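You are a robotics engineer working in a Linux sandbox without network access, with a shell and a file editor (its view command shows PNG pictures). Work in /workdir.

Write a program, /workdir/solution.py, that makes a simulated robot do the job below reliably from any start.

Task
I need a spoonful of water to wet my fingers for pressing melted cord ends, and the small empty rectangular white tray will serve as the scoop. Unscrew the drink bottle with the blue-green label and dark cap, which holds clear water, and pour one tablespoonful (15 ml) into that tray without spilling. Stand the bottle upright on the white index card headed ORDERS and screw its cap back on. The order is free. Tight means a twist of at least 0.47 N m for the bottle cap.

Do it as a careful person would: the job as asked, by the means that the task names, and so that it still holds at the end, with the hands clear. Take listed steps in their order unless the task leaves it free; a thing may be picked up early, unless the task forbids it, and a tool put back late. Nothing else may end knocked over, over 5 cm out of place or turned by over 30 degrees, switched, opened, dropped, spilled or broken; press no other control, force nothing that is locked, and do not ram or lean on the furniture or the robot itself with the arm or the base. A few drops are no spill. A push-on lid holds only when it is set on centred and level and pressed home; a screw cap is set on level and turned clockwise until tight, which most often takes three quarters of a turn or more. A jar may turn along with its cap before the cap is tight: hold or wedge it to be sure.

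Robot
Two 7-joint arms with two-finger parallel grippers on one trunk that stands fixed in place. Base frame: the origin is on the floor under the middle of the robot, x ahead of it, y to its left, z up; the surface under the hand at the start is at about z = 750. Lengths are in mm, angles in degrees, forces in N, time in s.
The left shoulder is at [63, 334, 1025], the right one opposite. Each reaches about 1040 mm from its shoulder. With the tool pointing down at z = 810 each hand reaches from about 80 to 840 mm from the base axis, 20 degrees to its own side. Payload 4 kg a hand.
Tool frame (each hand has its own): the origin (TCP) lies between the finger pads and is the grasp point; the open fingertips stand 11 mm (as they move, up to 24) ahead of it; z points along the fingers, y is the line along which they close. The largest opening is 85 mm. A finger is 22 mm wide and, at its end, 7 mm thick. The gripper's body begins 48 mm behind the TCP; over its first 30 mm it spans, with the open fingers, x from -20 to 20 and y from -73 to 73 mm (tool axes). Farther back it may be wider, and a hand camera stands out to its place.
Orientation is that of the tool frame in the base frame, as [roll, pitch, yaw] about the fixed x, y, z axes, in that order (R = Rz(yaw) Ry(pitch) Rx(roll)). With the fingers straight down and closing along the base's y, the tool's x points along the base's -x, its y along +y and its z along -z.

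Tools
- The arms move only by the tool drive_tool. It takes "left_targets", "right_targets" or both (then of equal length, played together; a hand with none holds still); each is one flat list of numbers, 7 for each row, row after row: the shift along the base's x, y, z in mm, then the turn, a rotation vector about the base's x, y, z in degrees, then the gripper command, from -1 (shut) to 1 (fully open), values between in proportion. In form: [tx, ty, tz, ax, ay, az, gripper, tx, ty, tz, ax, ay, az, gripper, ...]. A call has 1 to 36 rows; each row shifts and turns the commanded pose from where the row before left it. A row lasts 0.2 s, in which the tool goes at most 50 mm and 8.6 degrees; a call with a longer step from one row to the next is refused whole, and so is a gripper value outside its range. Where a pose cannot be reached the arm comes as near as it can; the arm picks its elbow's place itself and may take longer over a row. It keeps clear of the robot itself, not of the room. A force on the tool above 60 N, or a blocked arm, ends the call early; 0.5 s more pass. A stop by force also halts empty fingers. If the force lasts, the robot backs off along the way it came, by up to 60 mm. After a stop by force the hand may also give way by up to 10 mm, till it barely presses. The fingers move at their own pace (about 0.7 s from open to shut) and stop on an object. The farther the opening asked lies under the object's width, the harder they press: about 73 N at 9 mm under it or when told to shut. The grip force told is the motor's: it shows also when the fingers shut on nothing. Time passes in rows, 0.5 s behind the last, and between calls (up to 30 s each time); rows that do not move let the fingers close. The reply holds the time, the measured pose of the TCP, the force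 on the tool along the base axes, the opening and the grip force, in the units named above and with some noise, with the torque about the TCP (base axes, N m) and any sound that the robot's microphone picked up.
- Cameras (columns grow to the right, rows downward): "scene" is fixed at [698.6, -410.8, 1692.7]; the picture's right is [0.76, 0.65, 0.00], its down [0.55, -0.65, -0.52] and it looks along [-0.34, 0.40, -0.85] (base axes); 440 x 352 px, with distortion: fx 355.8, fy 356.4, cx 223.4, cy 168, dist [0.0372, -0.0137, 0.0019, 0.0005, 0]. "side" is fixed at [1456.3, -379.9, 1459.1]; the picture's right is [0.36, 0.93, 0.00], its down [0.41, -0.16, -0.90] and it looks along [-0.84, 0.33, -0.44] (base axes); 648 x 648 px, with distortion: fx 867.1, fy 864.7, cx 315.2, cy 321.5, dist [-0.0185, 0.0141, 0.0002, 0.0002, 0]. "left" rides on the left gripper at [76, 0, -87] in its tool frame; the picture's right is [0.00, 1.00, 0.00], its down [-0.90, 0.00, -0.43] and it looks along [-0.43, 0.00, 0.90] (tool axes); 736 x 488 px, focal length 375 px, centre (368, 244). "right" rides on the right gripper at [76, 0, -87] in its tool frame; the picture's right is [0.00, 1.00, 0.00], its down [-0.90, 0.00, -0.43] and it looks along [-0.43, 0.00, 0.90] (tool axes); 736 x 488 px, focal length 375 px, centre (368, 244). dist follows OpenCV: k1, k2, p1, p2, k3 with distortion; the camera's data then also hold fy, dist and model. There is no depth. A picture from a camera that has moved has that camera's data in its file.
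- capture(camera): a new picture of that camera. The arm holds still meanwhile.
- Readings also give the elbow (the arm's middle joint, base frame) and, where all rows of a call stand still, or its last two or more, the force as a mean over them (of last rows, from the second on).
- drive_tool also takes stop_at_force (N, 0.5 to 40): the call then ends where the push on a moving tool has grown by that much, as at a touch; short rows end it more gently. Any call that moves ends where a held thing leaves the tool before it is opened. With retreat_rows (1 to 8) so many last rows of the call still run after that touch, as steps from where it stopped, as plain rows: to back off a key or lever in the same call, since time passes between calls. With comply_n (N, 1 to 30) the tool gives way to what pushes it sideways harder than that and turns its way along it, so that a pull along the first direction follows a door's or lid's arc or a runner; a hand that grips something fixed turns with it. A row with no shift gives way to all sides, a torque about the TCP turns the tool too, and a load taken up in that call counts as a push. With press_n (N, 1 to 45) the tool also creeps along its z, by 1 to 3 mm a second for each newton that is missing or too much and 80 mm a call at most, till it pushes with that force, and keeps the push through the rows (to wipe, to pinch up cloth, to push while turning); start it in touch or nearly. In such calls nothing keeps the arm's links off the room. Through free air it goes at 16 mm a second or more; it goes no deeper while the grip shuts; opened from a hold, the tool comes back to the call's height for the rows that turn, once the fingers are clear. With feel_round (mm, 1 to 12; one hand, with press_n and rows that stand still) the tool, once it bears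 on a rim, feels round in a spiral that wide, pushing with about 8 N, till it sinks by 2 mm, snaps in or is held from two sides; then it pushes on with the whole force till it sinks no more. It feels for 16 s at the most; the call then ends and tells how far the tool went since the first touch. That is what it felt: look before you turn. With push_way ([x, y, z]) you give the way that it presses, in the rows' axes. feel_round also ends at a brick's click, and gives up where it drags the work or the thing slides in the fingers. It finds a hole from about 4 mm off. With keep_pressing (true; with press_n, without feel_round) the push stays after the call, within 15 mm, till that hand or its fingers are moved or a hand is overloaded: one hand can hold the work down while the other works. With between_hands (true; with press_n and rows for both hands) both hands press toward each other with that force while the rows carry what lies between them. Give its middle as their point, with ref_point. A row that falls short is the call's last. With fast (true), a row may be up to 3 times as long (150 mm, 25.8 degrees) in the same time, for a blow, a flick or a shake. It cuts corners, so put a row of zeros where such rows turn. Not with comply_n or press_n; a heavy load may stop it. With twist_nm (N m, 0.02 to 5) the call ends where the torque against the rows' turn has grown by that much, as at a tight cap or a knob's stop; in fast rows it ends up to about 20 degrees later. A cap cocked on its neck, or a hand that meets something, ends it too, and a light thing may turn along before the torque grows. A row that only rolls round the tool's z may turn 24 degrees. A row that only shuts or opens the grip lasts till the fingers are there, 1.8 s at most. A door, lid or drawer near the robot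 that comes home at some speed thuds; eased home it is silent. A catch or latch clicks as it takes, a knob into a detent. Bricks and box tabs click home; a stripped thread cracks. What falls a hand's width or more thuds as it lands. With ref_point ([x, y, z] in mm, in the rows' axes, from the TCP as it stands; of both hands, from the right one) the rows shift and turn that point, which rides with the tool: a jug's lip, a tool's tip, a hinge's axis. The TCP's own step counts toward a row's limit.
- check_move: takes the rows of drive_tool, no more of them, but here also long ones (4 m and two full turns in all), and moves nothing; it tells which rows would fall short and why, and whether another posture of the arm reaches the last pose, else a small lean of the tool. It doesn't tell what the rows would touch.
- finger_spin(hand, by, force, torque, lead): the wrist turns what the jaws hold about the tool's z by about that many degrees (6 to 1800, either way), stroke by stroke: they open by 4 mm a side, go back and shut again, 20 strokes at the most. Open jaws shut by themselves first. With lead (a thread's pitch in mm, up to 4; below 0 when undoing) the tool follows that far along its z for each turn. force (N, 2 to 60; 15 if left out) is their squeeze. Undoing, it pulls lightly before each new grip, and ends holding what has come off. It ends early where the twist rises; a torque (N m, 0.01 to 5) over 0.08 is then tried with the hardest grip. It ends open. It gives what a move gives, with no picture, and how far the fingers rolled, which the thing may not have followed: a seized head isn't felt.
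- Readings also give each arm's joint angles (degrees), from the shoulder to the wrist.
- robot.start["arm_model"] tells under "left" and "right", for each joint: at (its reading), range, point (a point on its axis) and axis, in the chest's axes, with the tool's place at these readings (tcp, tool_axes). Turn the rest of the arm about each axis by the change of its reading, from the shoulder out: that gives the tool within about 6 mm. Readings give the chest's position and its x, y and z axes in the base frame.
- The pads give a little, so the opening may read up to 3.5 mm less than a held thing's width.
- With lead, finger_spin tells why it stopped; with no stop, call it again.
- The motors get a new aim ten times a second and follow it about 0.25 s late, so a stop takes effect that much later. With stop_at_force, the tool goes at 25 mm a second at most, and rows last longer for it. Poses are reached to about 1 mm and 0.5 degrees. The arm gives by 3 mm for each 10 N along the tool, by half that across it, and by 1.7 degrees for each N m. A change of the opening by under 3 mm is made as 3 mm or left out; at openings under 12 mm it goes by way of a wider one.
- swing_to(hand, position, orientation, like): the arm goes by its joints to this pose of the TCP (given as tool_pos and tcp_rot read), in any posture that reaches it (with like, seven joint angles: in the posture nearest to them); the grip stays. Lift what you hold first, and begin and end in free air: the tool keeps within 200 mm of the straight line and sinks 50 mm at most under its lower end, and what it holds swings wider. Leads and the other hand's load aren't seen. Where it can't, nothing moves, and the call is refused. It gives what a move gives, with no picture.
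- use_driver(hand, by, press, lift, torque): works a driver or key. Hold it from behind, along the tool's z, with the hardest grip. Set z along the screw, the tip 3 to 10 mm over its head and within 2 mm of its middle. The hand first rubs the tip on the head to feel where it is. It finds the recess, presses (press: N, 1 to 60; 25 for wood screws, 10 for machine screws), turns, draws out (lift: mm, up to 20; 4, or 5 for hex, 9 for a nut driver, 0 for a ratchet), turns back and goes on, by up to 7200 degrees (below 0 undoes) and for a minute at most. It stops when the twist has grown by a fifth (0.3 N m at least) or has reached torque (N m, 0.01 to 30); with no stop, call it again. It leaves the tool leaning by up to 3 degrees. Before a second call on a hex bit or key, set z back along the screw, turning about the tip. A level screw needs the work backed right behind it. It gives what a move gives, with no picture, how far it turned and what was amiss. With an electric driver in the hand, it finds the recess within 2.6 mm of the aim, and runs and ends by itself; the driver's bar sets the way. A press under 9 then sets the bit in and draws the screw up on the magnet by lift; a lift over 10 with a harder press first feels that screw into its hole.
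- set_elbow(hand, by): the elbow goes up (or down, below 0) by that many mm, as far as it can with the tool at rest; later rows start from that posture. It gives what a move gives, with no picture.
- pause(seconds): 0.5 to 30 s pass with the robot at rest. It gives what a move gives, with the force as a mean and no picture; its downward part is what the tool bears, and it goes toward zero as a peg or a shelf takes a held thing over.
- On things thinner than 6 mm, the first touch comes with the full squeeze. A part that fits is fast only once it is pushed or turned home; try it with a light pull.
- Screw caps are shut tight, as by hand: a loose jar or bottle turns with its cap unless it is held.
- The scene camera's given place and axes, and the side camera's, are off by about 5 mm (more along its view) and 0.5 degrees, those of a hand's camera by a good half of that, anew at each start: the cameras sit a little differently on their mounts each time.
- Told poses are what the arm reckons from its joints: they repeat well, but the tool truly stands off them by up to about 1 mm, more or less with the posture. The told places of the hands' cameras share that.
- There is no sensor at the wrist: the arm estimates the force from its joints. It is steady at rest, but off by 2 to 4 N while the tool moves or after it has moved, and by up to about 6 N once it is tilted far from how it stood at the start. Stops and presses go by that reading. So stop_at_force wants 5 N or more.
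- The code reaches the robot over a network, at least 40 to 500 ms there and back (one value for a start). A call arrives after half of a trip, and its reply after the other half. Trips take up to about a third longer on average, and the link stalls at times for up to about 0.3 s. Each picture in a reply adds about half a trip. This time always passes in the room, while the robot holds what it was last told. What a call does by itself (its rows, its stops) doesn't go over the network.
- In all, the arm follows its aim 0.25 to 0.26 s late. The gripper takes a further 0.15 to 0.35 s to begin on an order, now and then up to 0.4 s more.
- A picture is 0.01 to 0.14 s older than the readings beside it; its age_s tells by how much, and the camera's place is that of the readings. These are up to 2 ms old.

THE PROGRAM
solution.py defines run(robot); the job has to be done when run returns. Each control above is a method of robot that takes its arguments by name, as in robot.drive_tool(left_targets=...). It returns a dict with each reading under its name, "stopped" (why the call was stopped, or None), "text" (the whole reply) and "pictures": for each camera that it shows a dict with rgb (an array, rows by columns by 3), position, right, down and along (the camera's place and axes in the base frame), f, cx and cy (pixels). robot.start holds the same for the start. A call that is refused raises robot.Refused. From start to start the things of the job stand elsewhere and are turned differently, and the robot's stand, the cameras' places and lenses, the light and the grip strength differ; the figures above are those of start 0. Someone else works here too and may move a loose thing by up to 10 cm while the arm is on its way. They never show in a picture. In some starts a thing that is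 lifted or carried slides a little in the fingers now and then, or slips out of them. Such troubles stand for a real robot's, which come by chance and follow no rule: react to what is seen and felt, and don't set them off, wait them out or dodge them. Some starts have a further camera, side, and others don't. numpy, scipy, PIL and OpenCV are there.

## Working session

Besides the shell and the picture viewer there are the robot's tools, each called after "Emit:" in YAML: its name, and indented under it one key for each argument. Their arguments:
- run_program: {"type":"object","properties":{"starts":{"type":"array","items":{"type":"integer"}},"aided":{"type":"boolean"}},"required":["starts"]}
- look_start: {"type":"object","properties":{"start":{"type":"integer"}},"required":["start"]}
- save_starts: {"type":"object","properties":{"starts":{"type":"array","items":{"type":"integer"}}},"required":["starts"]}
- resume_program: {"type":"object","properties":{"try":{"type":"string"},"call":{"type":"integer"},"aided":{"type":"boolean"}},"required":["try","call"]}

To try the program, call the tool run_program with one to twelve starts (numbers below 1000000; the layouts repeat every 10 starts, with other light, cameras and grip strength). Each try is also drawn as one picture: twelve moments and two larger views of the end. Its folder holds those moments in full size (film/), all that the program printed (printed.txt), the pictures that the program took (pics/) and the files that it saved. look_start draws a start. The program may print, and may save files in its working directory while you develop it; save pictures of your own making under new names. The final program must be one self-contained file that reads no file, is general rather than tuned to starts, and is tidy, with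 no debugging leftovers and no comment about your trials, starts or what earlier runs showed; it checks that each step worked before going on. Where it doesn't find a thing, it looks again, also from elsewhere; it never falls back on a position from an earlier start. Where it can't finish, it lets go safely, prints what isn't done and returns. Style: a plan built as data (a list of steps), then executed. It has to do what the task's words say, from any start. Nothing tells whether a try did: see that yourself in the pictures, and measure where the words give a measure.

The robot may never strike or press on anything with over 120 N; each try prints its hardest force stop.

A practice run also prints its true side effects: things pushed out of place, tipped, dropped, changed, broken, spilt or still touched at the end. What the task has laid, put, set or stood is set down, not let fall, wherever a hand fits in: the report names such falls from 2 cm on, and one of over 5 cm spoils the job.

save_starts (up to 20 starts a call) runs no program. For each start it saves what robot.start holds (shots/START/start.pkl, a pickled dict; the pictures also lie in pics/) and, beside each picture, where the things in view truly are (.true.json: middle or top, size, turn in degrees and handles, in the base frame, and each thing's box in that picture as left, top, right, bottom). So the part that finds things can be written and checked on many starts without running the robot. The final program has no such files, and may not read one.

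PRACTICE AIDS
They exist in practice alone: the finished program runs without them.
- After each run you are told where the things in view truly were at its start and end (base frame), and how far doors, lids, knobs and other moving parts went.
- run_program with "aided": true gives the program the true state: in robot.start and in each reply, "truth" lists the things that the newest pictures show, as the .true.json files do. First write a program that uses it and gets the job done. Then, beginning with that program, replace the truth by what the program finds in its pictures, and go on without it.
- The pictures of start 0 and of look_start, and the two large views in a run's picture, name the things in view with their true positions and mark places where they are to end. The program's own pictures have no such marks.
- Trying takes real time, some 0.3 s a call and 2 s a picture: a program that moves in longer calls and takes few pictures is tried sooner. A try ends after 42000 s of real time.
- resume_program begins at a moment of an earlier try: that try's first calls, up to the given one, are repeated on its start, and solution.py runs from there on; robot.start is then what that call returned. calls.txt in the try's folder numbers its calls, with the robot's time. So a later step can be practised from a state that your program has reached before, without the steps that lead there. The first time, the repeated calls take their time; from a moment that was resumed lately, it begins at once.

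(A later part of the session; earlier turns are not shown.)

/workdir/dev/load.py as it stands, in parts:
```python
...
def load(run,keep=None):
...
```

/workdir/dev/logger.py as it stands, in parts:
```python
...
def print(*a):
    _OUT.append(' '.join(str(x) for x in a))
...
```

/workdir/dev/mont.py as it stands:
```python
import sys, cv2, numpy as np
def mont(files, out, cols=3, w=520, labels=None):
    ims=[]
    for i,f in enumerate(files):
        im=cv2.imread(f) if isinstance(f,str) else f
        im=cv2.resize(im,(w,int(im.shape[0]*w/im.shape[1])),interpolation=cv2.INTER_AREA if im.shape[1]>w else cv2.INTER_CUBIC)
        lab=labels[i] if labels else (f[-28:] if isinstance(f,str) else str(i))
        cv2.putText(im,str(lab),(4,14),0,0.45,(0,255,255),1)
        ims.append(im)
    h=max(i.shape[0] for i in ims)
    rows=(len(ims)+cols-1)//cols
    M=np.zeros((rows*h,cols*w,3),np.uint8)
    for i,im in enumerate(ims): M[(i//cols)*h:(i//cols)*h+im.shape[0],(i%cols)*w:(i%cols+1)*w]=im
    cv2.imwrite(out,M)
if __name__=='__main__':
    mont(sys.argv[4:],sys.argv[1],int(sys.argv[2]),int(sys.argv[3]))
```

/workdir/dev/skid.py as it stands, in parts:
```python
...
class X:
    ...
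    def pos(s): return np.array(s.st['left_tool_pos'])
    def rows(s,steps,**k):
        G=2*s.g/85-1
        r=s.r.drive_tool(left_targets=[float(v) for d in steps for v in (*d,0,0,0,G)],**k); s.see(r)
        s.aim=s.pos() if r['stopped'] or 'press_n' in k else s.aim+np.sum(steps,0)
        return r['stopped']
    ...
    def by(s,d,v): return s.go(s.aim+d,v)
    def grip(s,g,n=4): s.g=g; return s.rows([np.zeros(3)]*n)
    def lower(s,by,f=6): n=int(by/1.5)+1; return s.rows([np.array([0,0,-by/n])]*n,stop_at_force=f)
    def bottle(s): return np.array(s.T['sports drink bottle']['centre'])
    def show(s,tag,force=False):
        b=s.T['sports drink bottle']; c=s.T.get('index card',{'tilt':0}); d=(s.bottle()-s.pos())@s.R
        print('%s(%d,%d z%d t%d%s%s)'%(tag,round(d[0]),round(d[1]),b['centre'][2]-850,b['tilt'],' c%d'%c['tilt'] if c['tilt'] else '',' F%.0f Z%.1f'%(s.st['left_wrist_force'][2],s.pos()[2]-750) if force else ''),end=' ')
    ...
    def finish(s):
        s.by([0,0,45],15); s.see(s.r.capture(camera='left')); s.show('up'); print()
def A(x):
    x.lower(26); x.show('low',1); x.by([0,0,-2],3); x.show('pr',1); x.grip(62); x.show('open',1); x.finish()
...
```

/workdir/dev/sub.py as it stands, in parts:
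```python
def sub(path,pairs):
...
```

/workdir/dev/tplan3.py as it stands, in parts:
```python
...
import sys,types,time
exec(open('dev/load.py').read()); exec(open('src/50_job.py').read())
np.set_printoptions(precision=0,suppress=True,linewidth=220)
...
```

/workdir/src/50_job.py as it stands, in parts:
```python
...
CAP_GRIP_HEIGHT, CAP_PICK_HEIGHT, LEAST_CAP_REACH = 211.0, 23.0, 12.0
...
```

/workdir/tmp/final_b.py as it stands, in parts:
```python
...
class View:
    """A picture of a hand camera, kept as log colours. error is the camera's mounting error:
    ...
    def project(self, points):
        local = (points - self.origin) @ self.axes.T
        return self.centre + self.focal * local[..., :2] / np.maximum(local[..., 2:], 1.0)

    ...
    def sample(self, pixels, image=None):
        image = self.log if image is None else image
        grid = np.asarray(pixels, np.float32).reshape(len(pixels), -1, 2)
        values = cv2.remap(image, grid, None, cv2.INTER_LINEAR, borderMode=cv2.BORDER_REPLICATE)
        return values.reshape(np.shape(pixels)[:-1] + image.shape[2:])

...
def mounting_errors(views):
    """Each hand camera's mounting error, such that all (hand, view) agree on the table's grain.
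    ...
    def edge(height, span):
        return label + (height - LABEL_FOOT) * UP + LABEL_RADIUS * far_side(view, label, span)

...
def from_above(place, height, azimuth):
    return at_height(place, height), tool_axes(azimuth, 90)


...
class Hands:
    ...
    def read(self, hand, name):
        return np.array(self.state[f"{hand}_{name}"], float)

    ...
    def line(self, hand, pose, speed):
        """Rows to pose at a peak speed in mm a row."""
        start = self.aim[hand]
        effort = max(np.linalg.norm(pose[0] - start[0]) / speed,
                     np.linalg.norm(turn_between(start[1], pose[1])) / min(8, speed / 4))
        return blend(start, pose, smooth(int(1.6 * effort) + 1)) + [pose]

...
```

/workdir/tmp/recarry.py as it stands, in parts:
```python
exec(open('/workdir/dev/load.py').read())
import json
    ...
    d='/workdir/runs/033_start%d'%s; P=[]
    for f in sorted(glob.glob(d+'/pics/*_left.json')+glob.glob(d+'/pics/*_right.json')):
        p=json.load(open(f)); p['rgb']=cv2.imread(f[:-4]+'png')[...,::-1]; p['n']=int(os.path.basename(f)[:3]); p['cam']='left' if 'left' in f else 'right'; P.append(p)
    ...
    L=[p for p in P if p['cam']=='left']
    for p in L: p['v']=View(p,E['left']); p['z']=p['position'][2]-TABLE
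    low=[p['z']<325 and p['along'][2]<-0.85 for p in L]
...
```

Emit:
resume_program:
  try: "033_start157"
  call: 238
  aided: true

```text
start 157: the program ran to its end; ended at 580 s after 7 calls; force stops 0; side effects: none; picture: runs/041_start157/film.png
truly, at the start (base frame, mm): sports drink bottle middle [540.0, 141.0, 852.0], turned 52.0 degrees; bead tray middle [378.0, 26.0, 759.0], turned 139.0 degrees; index card middle [415.0, 443.0, 751.0], turned -133.0 degrees; bottle cap middle [540.0, 141.0, 950.0], turned 52.0 degrees; paracord middle [630.0, 153.0, 753.0]; shaker lid middle [677.0, 235.0, 831.0], turned -52.0 degrees; pepper dial middle [676.0, 236.0, 830.0], turned to 90.0 degrees (shut 0.0, open 90.0); shaker lid middle [706.0, 198.0, 831.0], turned -70.0 degrees; salt dial middle [707.0, 198.0, 830.0], turned to 0.0 degrees (shut 0.0, open 90.0)
truly, at the end (base frame, mm): sports drink bottle middle [405.0, 471.0, 854.0], turned 109.0 degrees; bead tray middle [378.0, 26.0, 759.0], turned 139.0 degrees; index card middle [414.0, 445.0, 751.0], turned -133.0 degrees; bottle cap middle [405.0, 471.0, 952.0], turned 5.0 degrees; paracord offcut middle [566.0, 526.0, 752.0]; shaker lid middle [677.0, 235.0, 831.0], turned -52.0 degrees; pepper dial middle [676.0, 236.0, 830.0], turned to 90.0 degrees (shut 0.0, open 90.0); pepper shaker middle [677.0, 235.0, 791.0], turned -52.0 degrees; paracord offcut middle [571.0, -456.0, 752.0]; shaker lid middle [706.0, 198.0, 831.0], turned -70.0 degrees; salt dial middle [707.0, 198.0, 830.0], turned to 0.0 degrees (shut 0.0, open 90.0); salt shaker middle [706.0, 198.0, 791.0], turned -70.0 degrees; paracord middle [630.0, 153.0, 753.0]
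truly, parts that move: pepper dial turns from 0 (shut) to 90 (open) degrees: 90 at the start, 90 to 90 on the way, 90 at the end; salt dial turns from 0 (shut) to 90 (open) degrees: 0 at the start, 0 to 0 on the way, 0 at the end; left sunglasses arm turns from 0 (shut) to 82 (open) degrees: -0 at the start, -0 to -0 on the way, -0 at the end; right sunglasses arm turns from 0 (shut) to 90 (open) degrees: 0 at the start, 0 to 0 on the way, 0 at the end; gas lever slides from 0 (shut) to 3 (open) mm: -0 at the start, -0 to -0 on the way, -0 at the end; green plunger slides from 0 (shut) to 4 (open) mm: -0 at the start, -0 to -0 on the way, -0 at the end
start(-1,2 z14 t1 F-2 Z222.8) low(-2,1 z5 t1 F0 Z213.7) pr(-2,2 z5 t1 F4 Z213.7) g39(-2,2 z5 t1 F1 Z213.6) g43(-1,0 z4 t0 F0 Z213.5) g62(-1,-17 z6 t5 F0 Z213.4) up(-2,-29 z4 t0)
```

```bash
cd /workdir; cat dev/skid.py > solution.py; cat >> solution.py <<'EOF'
def run(robot):
    x=X(robot); card=x.pos()[:2]; x.show('start',1)
    if x.pos()[2]>750+217: x.lower(26); x.show('low',1)
    x.by([0,0,-2],3); x.show('pr',1)
    for g in (39,44):
        x.grip(g); x.show('g%d'%g,1)
    x.by([0,0,30],8); x.show('rose',1); x.grip(62); x.show('g62',1)
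    x.finish()
EOF
```

```text
(no output)
```

Emit:
resume_program:
  try: "033_start157"
  call: 238
  aided: true

```text
start 157: the program ran to its end; ended at 583 s after 8 calls; force stops 0; side effects: none; picture: runs/042_start157/film.png
truly, at the start (base frame, mm): sports drink bottle middle [540.0, 141.0, 852.0], turned 52.0 degrees; bead tray middle [378.0, 26.0, 759.0], turned 139.0 degrees; index card middle [415.0, 443.0, 751.0], turned -133.0 degrees; bottle cap middle [540.0, 141.0, 950.0], turned 52.0 degrees; paracord middle [630.0, 153.0, 753.0]; shaker lid middle [677.0, 235.0, 831.0], turned -52.0 degrees; pepper dial middle [676.0, 236.0, 830.0], turned to 90.0 degrees (shut 0.0, open 90.0); shaker lid middle [706.0, 198.0, 831.0], turned -70.0 degrees; salt dial middle [707.0, 198.0, 830.0], turned to 0.0 degrees (shut 0.0, open 90.0)
truly, at the end (base frame, mm): sports drink bottle middle [414.0, 443.0, 854.0], turned 110.0 degrees; bead tray middle [378.0, 26.0, 759.0], turned 139.0 degrees; index card middle [415.0, 443.0, 751.0], turned -133.0 degrees; bottle cap middle [414.0, 443.0, 952.0], turned 6.0 degrees; paracord offcut middle [566.0, 526.0, 752.0]; shaker lid middle [677.0, 235.0, 831.0], turned -52.0 degrees; pepper dial middle [676.0, 236.0, 830.0], turned to 90.0 degrees (shut 0.0, open 90.0); paracord offcut middle [571.0, -456.0, 752.0]; pepper shaker middle [677.0, 235.0, 791.0], turned -52.0 degrees; shaker lid middle [706.0, 198.0, 831.0], turned -70.0 degrees; salt dial middle [707.0, 198.0, 830.0], turned to 0.0 degrees (shut 0.0, open 90.0)
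truly, parts that move: pepper dial turns from 0 (shut) to 90 (open) degrees: 90 at the start, 90 to 90 on the way, 90 at the end; salt dial turns from 0 (shut) to 90 (open) degrees: 0 at the start, 0 to 0 on the way, 0 at the end
start(-1,2 z14 t1 F-2 Z222.9) low(-2,1 z5 t1 F-0 Z213.5) pr(-2,1 z5 t1 F5 Z213.5) g39(-2,1 z5 t1 F1 Z213.4) g44(-1,0 z4 t0 F2 Z213.5) rose(-1,0 z4 t0 F-0 Z241.6) g62(-1,0 z4 t0 F-0 Z241.4) up(-1,0 z4 t0)
```

Emit:
resume_program:
  try: "033_start153"
  call: 243
  aided: true

```text
start 153: the program ran to its end; ended at 536 s after 8 calls; force stops 0; side effects: none; picture: runs/043_start153/film.png
truly, at the start (base frame, mm): sports drink bottle middle [490.0, -19.0, 852.0], turned 40.0 degrees; bead tray middle [295.0, -270.0, 759.0], turned 64.0 degrees; index card middle [370.0, 280.0, 751.0], turned -89.0 degrees; bottle cap middle [490.0, -19.0, 950.0], turned 40.0 degrees; shaker lid middle [627.0, 185.0, 831.0], turned -52.0 degrees; pepper dial middle [626.0, 186.0, 830.0], turned to 90.0 degrees (shut 0.0, open 90.0); shaker lid middle [656.0, 148.0, 831.0], turned -70.0 degrees; salt dial middle [657.0, 148.0, 830.0], turned to 0.0 degrees (shut 0.0, open 90.0); pepper shaker middle [627.0, 185.0, 791.0], turned -52.0 degrees; paracord middle [580.0, 103.0, 753.0]; salt shaker middle [656.0, 148.0, 791.0], turned -70.0 degrees
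truly, at the end (base frame, mm): sports drink bottle middle [362.0, 246.0, 854.0], turned 83.0 degrees; bead tray middle [295.0, -270.0, 759.0], turned 64.0 degrees; index card middle [370.0, 279.0, 751.0], turned -89.0 degrees; bottle cap middle [362.0, 246.0, 952.0], turned -22.0 degrees; shaker lid middle [627.0, 185.0, 831.0], turned -52.0 degrees; pepper dial middle [626.0, 186.0, 830.0], turned to 90.0 degrees (shut 0.0, open 90.0); pepper shaker middle [627.0, 185.0, 791.0], turned -52.0 degrees; paracord offcut middle [516.0, 476.0, 752.0]; shaker lid middle [656.0, 148.0, 831.0], turned -70.0 degrees; salt dial middle [657.0, 148.0, 830.0], turned to 0.0 degrees (shut 0.0, open 90.0); paracord middle [580.0, 103.0, 753.0]; salt shaker middle [656.0, 148.0, 791.0], turned -70.0 degrees; paracord offcut middle [521.0, -506.0, 752.0]; paracord middle [603.0, -365.0, 753.0]
truly, parts that move: pepper dial turns from 0 (shut) to 90 (open) degrees: 90 at the start, 90 to 90 on the way, 90 at the end; salt dial turns from 0 (shut) to 90 (open) degrees: 0 at the start, 0 to 0 on the way, 0 at the end; right sunglasses arm turns from 0 (shut) to 90 (open) degrees: 0 at the start, 0 to 0 on the way, 0 at the end; left sunglasses arm turns from 0 (shut) to 82 (open) degrees: -0 at the start, -0 to -0 on the way, -0 at the end; spark wheel turns from 0 (shut) to 360 (open) degrees: 0 at the start, 0 to 0 on the way, 0 at the end
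start(-1,-1 z13 t1 F-2 Z222.7) low(-1,0 z5 t1 F-2 Z214.1) pr(-1,0 z4 t1 F3 Z213.9) g39(-1,0 z4 t1 F0 Z213.9) g44(-2,1 z4 t1 F-0 Z213.7) rose(-3,35 z4 t0 F-1 Z242.0) g62(-3,35 z4 t0 F-1 Z242.0) up(-3,35 z4 t0)
```

Emit:
resume_program:
  try: "033_start158"
  call: 249
  aided: true

```text
start 158: the program ran to its end; ended at 653 s after 8 calls; force stops 0; side effects: none; picture: runs/044_start158/film.png
truly, at the start (base frame, mm): sports drink bottle middle [542.0, -49.0, 852.0], turned 158.0 degrees; bead tray middle [333.0, -198.0, 759.0], turned -173.0 degrees; index card middle [459.0, 321.0, 751.0], turned -60.0 degrees; bottle cap middle [542.0, -49.0, 950.0], turned 158.0 degrees
truly, at the end (base frame, mm): sports drink bottle middle [453.0, 343.0, 854.0], turned -178.0 degrees; bead tray middle [333.0, -198.0, 759.0], turned -173.0 degrees; index card middle [459.0, 321.0, 751.0], turned -60.0 degrees; bottle cap middle [453.0, 343.0, 952.0], turned 98.0 degrees; paracord offcut middle [566.0, 426.0, 752.0]; shaker lid middle [677.0, 135.0, 831.0], turned -52.0 degrees; pepper dial middle [676.0, 136.0, 830.0], turned to 90.0 degrees (shut 0.0, open 90.0); pepper shaker middle [677.0, 135.0, 791.0], turned -52.0 degrees; shaker lid middle [706.0, 98.0, 831.0], turned -70.0 degrees; salt dial middle [707.0, 98.0, 830.0], turned to 0.0 degrees (shut 0.0, open 90.0); salt shaker middle [706.0, 98.0, 791.0], turned -70.0 degrees; paracord middle [630.0, 53.0, 753.0]; paracord offcut middle [571.0, -556.0, 752.0]; paracord middle [653.0, -415.0, 753.0]
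truly, parts that move: pepper dial turns from 0 (shut) to 90 (open) degrees: 90 at the start, 90 to 90 on the way, 90 at the end; salt dial turns from 0 (shut) to 90 (open) degrees: 0 at the start, 0 to 0 on the way, 0 at the end; left sunglasses arm turns from 0 (shut) to 82 (open) degrees: -0 at the start, -0 to -0 on the way, -0 at the end; right sunglasses arm turns from 0 (shut) to 90 (open) degrees: 0 at the start, 0 to 0 on the way, 0 at the end; green plunger slides from 0 (shut) to 4 (open) mm: -0 at the start, -0 to -0 on the way, -0 at the end
start(2,-1 z13 t0 F0 Z222.6) low(1,0 z4 t0 F1 Z214.4) pr(1,0 z4 t0 F6 Z214.3) g39(0,-6 z6 t3 F4 Z214.2) g44(0,-7 z5 t3 F3 Z214.2) rose(-4,-25 z4 t0 F-1 Z242.5) g62(-4,-25 z4 t0 F-1 Z242.3) up(-4,-26 z4 t0)
```

```bash
cd /workdir; grep -h "^low" runs/013*/printed.txt | grep -o "z2[0-9.]*" | sort | uniq -c | tr '\n' ' '; cat >> dev/skid.py <<'EOF'
def trim(x,p):
    for _ in range(4):
        miss=np.array(p)-x.pos()
        if np.abs(miss).max()<0.3: return
        if np.abs(miss).max()>3: x.by(miss,10)
        else: x.rows([miss*0.4,miss*0.4,miss*0])
def cycle(x,h,to):
    b=x.bottle(); foot=b[2]-102
    x.by(np.array([b[0],b[1],999])-x.pos(),25); x.by(np.array([b[0],b[1],foot+h+3])-x.pos(),12); trim(x,[b[0],b[1],foot+h]); x.grip(35)
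    x.by([0,0,12],10); x.by([*(to-x.pos()[:2]),0],10); x.lower(26); x.by([0,0,-2],3)
    rel=x.pos()[2]-(x.bottle()[2]-102); was=x.bottle()
    x.grip(62); x.by([0,0,45],20); d=(x.bottle()-was)@x.R
    print('%.1f:%d'%(rel,round(d[1])),end=' ')
EOF
cat dev/skid.py > solution.py; cat >> solution.py <<'EOF'
def run(robot):
    x=X(robot); card=x.pos()[:2]; A(x)
    for name,to in (('card',card),('table',card+[50,-130])):
        for rep in range(2):
            print(name,end=' ')
            for h in np.arange(207,217.1,0.5)+rep*0.25: cycle(x,h,to)
            print()
EOF
```

```text
(no output)
```

Emit:
resume_program:
  try: "033_start153"
  call: 243
  aided: true

```text
start 153: the program ran to its end; ended at 2203 s after 1047 calls; force stops 0; side effects: none; picture: runs/045_start153/film.png
truly, at the start (base frame, mm): sports drink bottle middle [490.0, -19.0, 852.0], turned 40.0 degrees; bead tray middle [295.0, -270.0, 759.0], turned 64.0 degrees; index card middle [370.0, 280.0, 751.0], turned -89.0 degrees; bottle cap middle [490.0, -19.0, 950.0], turned 40.0 degrees; shaker lid middle [627.0, 185.0, 831.0], turned -52.0 degrees; pepper dial middle [626.0, 186.0, 830.0], turned to 90.0 degrees (shut 0.0, open 90.0); shaker lid middle [656.0, 148.0, 831.0], turned -70.0 degrees; salt dial middle [657.0, 148.0, 830.0], turned to 0.0 degrees (shut 0.0, open 90.0); pepper shaker middle [627.0, 185.0, 791.0], turned -52.0 degrees; paracord middle [580.0, 103.0, 753.0]; salt shaker middle [656.0, 148.0, 791.0], turned -70.0 degrees
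truly, at the end (base frame, mm): sports drink bottle middle [421.0, 151.0, 852.0], turned 75.0 degrees; bead tray middle [295.0, -270.0, 759.0], turned 64.0 degrees; index card middle [371.0, 287.0, 751.0], turned -90.0 degrees; bottle cap middle [421.0, 151.0, 950.0], turned -30.0 degrees; shaker lid middle [627.0, 185.0, 831.0], turned -52.0 degrees; pepper dial middle [626.0, 186.0, 830.0], turned to 90.0 degrees (shut 0.0, open 90.0); shaker lid middle [656.0, 148.0, 831.0], turned -70.0 degrees; salt dial middle [657.0, 148.0, 830.0], turned to 0.0 degrees (shut 0.0, open 90.0); paracord middle [580.0, 103.0, 753.0]; pepper shaker middle [627.0, 185.0, 791.0], turned -52.0 degrees; salt shaker middle [656.0, 148.0, 791.0], turned -70.0 degrees; left sunglasses arm middle [696.0, -24.0, 773.0], turned to -0.0 degrees (shut 0.0, open 82.0); paracord offcut middle [521.0, -506.0, 752.0]; paracord middle [603.0, -365.0, 753.0]; paracord offcut middle [516.0, 476.0, 752.0]
truly, parts that move: pepper dial turns from 0 (shut) to 90 (open) degrees: 90 at the start, 90 to 90 on the way, 90 at the end; salt dial turns from 0 (shut) to 90 (open) degrees: 0 at the start, 0 to 0 on the way, 0 at the end; right sunglasses arm turns from 0 (shut) to 90 (open) degrees: 0 at the start, 0 to 0 on the way, 0 at the end; left sunglasses arm turns from 0 (shut) to 82 (open) degrees: -0 at the start, -0 to -0 on the way, -0 at the end; spark wheel turns from 0 (shut) to 360 (open) degrees: 0 at the start, 0 to 0 on the way, 0 at the end; green plunger slides from 0 (shut) to 4 (open) mm: -0 at the start, -0 to -0 on the way, -0 at the end
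low(-1,0 z5 t1 F-2 Z214.1) pr(-1,0 z4 t1 F3 Z213.9) open(-2,21 z7 t7 F0 Z214.0) up(-3,35 z4 t0) 
card 207.0:0 207.1:0 208.2:0 208.5:0 209.0:0 209.4:0 209.7:0 210.6:0 211.2:0 211.2:0 211.7:1 212.4:-41 213.2:0 213.3:0 214.6:0 213.6:0 215.2:0 215.3:0 215.8:0 216.7:0 217.9:0 
card 207.7:0 207.8:1 208.5:0 209.0:1 209.0:0 209.0:0 210.5:0 211.0:0 210.9:0 212.2:-23 240.4:0 212.2:-37 213.6:0 213.7:0 213.8:0 214.3:-1 215.1:0 215.9:1 215.8:0 216.2:0 218.0:0 
table 207.5:0 207.8:0 208.5:0 209.3:0 209.2:0 209.6:0 210.5:0 210.1:0 210.9:1 211.7:-1 211.3:0 212.5:0 213.3:1 213.1:0 214.2:0 214.4:0 214.7:0 215.0:1 216.8:0 216.6:0 217.3:-1 
table 207.9:0 208.7:0 208.8:0 209.2:0 209.2:0 210.1:0 210.7:0 210.5:0 210.7:0 211.9:-45 212.8:0 212.9:0 213.6:1 213.4:0 213.6:0 214.5:0 215.0:0 216.1:-1 216.2:0 216.5:0 217.3:0
```

```bash
cd /workdir && cp tmp/final_b.py solution.py
```

```text
(no output)
```

```bash
cd /workdir; cmp solution.py tmp/final_b.py; grep -n "def cap_in_hand" -A28 solution.py; grep -n "CAP_GRIP_HEIGHT\|reach_for_cap" solution.py; grep -n "def bottle_balls" -A8 solution.py; ls src; cat dev/build.sh dev/sub.py
```

```text
437:def cap_in_hand(view, pose):
438-    """The middle of the held cap's foot in tool axes and its lean about the tool's y, or None."""
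439-    def edges(trial):
440-        return cap_edges(view, pose[0] + pose[1] @ trial[:3], pose[1] @ turn([0, trial[3], 0]))
441-
442-    def cost(trial):
443-        return -np.tanh(edges(trial) / 0.6).mean() + 2e-4 * trial[3] ** 2
444-
445-    trials = [np.array([x, y, z, 0.0]) for x in range(-12, 13) for y in (-1, 0, 1) for z in range(-16, 23)]
446-    best = min((polish(cost, trial, [1, 0.5, 1, 4]) for trial in sorted(trials, key=cost)[:6]),
447-               key=lambda result: result.fun).x
448-    lean = best[3] * (abs(best[3]) > 3)
449-    return (best[:3] + turn([0, lean, 0])[:, 2] * CAP_HEIGHT, lean) if np.mean(edges(best) > 0.25) > 0.8 else None
450-
451-
452-def outline_votes(view, grid, ring, quality, yaws):
453-    """For each yaw, a map of how well edges in the view follow a level ring at each grid point."""
454-    step = grid[1, 0, 0] - grid[0, 0, 0]
455-    pixels = view.project(grid + UP * ring[0, 2])
456-    slope = np.stack(np.gradient(cv2.GaussianBlur(quality(view.sample(pixels)), (0, 0), 1.0)))
457-    slope *= view.unhidden(pixels) / (np.linalg.norm(slope, axis=0) + 0.05)
458-    points = evenly(ring, 1.0)
459-    inward = np.cross(UP, np.roll(points, -1, axis=0) - points) / len(points)
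460-    half = int(np.linalg.norm(ring[:, :2], axis=1).max() / step) + 2
461-    votes = []
462-    for yaw in yaws:
463-        cells = np.rint(points @ turn(UP * yaw).T / step).astype(int) + half
464-        kernels = np.zeros((2 * half + 1, 2 * half + 1, 3), np.float32)
465-        np.add.at(kernels, (cells[:, 0], cells[:, 1]), inward @ turn(UP * yaw).T)
1022:CAP_GRIP_HEIGHT, CAP_PICK_HEIGHT, LEAST_CAP_REACH = 211.0, 23.0, 12.0
1267:    def reach_for_cap(self, hand):
1274:        hands.go(hand, from_above(self.bottle, CAP_GRIP_HEIGHT, facing), 10)
1275:        hands.trim(hand, from_above(self.bottle, CAP_GRIP_HEIGHT, facing))
1286:            if self.reach_for_cap("right"):
1385:            if self.reach_for_cap("right"):
1509:            if self.reach_for_cap("left"):
1525:            pose = from_above(place, CAP_GRIP_HEIGHT + lift, hands.arms["left"].facing(place))
1553:            hands.lower("left", hands.pose("left")[0][2] - TABLE - CAP_GRIP_HEIGHT + 12)
694:def bottle_balls(foot, axis):
695-    return np.array([[*(foot + axis * height), radius]
696-                     for height, radius in ((38, 39), (80, 38), (130, 38), (165, 30), (190, 22))])
697-
698-
699-def room_between(balls, others):
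700-    gaps = np.linalg.norm(balls[:, None, :3] - others[:, :3], axis=-1) - balls[:, None, 3] - others[:, 3]
701-    return gaps.min()
702-
10_head.py
20_see.py
30_arm.py
40_hands.py
45_flow.py
50_job.py
#!/bin/bash
cd /workdir; cat src/[1-5]*.py "$@" > solution.py; python3 -c "import runpy; runpy.run_path('solution.py')"
def sub(path,pairs):
    s=open(path).read()
    for a,b in pairs:
        if isinstance(a,tuple):
            i=s.index(a[0]); j=s.index(a[1],i) if a[1] else len(s); s=s[:i]+b+s[j:]
        else:
            assert a in s,a; s=s.replace(a,b)
    open(path,'w').write(s)
```

```bash
cd /workdir && cat > tmp/neck.py <<'EOF'
exec(open('/workdir/dev/load.py').read())
import json
d='/workdir/runs/033_start153'; P=[]
for f in sorted(glob.glob(d+'/pics/*_left.json')+glob.glob(d+'/pics/*_right.json')):
    p=json.load(open(f)); p['rgb']=cv2.imread(f[:-4]+'png')[...,::-1]; p['n']=int(os.path.basename(f)[:3]); p['cam']='left' if 'left' in f else 'right'; P.append(p)
E=mounting_errors([(p['cam'],View(p)) for p in P[:8]])
b=np.array([490.,-19.]); tiles=[];labs=[]
for p in [p for p in P if p['cam']=='left' and abs(p['along'][2])<0.75 and p['n']<50][:2]:
    v=View(p,E['left']); c=np.array(p['position']); u=np.r_[b-c[:2],0]; u/=np.linalg.norm(u); w=np.cross(u,UP)
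    zs=np.arange(215,150,-0.125); xs=np.arange(-40,40,0.125)
    pts=np.r_[b,TABLE]+zs[:,None,None]*UP+xs[None,:,None]*w
    im=np.ascontiguousarray(v.sample(v.project(pts),v.rgb)[...,::-1]).astype(np.uint8)
    for z in (191,185,180,175,170): y=int((215-z)*8); cv2.line(im,(0,y),(60,y),(0,255,255),1); cv2.putText(im,str(z),(62,y+4),0,0.4,(0,255,255))
    for r in (-20.5,20.5): x=int((r+40)*8); cv2.line(im,(x,60),(x,400),(0,0,255),1)
    tiles.append(im); labs.append('pic %d camz %.0f'%(p['n'],c[2]-TABLE))
mont(tiles,'/workdir/tmp/neck.png',2,640,labs)
EOF
python3 tmp/neck.py
```

```text
(no output)
```

View /workdir/tmp/neck.png

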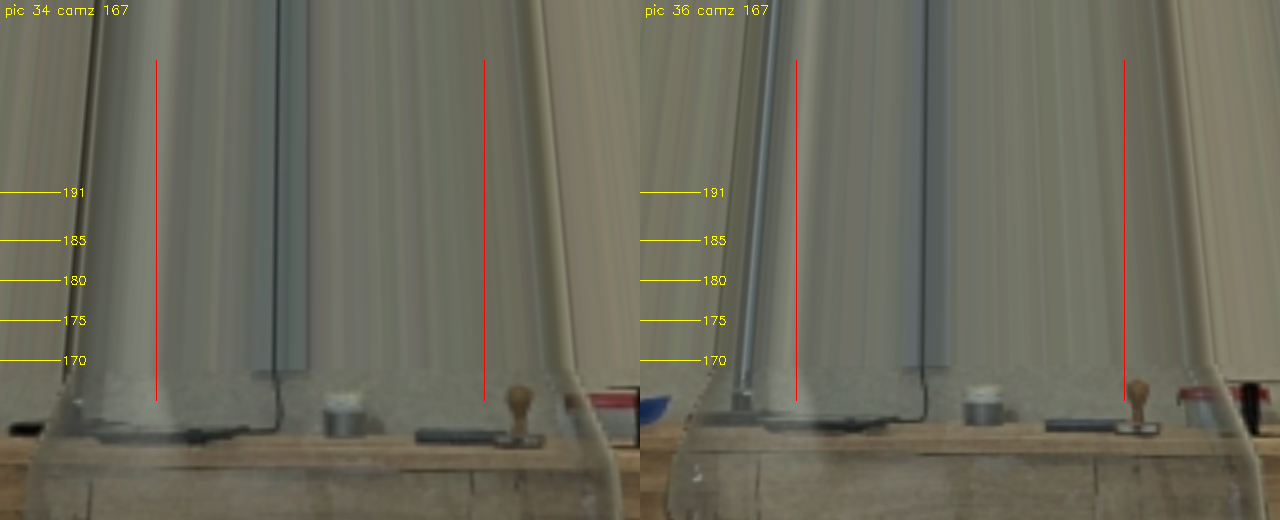

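```bash
cd /workdir && python3 - <<'EOF'
exec(open('dev/sub.py').read())
sub('src/50_job.py',[
('CAP_GRIP_HEIGHT, CAP_PICK_HEIGHT, LEAST_CAP_REACH = 211.0, 23.0, 12.0\n',
 'CAP_TWIST_HEIGHT, CAP_PICK_HEIGHT, LEAST_CAP_REACH = 211.0, 23.0, 12.0\n# The fingertips that carry the bottle reach past its collar, not just to its edge.\nCAP_CARRY_HEIGHT = 208.5\n'),
('def reach_for_cap(self, hand):','def reach_for_cap(self, hand, height):'),
('from_above(self.bottle, CAP_GRIP_HEIGHT, facing)','from_above(self.bottle, height, facing)'),
('self.reach_for_cap("right")','self.reach_for_cap("right", CAP_TWIST_HEIGHT)'),
('self.reach_for_cap("left")','self.reach_for_cap("left", CAP_CARRY_HEIGHT)'),
('CAP_GRIP_HEIGHT + lift','CAP_CARRY_HEIGHT + lift'),
('TABLE - CAP_GRIP_HEIGHT + 12','TABLE - CAP_CARRY_HEIGHT + 12'),
])
EOF
dev/build.sh && cp solution.py tmp/final_c.py && diff tmp/final_b.py tmp/final_c.py; grep -c CAP_GRIP_HEIGHT solution.py
```

```text
1022c1022,1024
< CAP_GRIP_HEIGHT, CAP_PICK_HEIGHT, LEAST_CAP_REACH = 211.0, 23.0, 12.0
---
> CAP_TWIST_HEIGHT, CAP_PICK_HEIGHT, LEAST_CAP_REACH = 211.0, 23.0, 12.0
> # The fingertips that carry the bottle reach past its collar, not just to its edge.
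> CAP_CARRY_HEIGHT = 208.5
1267c1269
<     def reach_for_cap(self, hand):
---
>     def reach_for_cap(self, hand, height):
1274,1275c1276,1277
<         hands.go(hand, from_above(self.bottle, CAP_GRIP_HEIGHT, facing), 10)
<         hands.trim(hand, from_above(self.bottle, CAP_GRIP_HEIGHT, facing))
---
>         hands.go(hand, from_above(self.bottle, height, facing), 10)
>         hands.trim(hand, from_above(self.bottle, height, facing))
1286c1288
<             if self.reach_for_cap("right"):
---
>             if self.reach_for_cap("right", CAP_TWIST_HEIGHT):
1385c1387
<             if self.reach_for_cap("right"):
---
>             if self.reach_for_cap("right", CAP_TWIST_HEIGHT):
1509c1511
<             if self.reach_for_cap("left"):
---
>             if self.reach_for_cap("left", CAP_CARRY_HEIGHT):
1525c1527
<             pose = from_above(place, CAP_GRIP_HEIGHT + lift, hands.arms["left"].facing(place))
---
>             pose = from_above(place, CAP_CARRY_HEIGHT + lift, hands.arms["left"].facing(place))
1553c1555
<             hands.lower("left", hands.pose("left")[0][2] - TABLE - CAP_GRIP_HEIGHT + 12)
---
>             hands.lower("left", hands.pose("left")[0][2] - TABLE - CAP_CARRY_HEIGHT + 12)
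0
```

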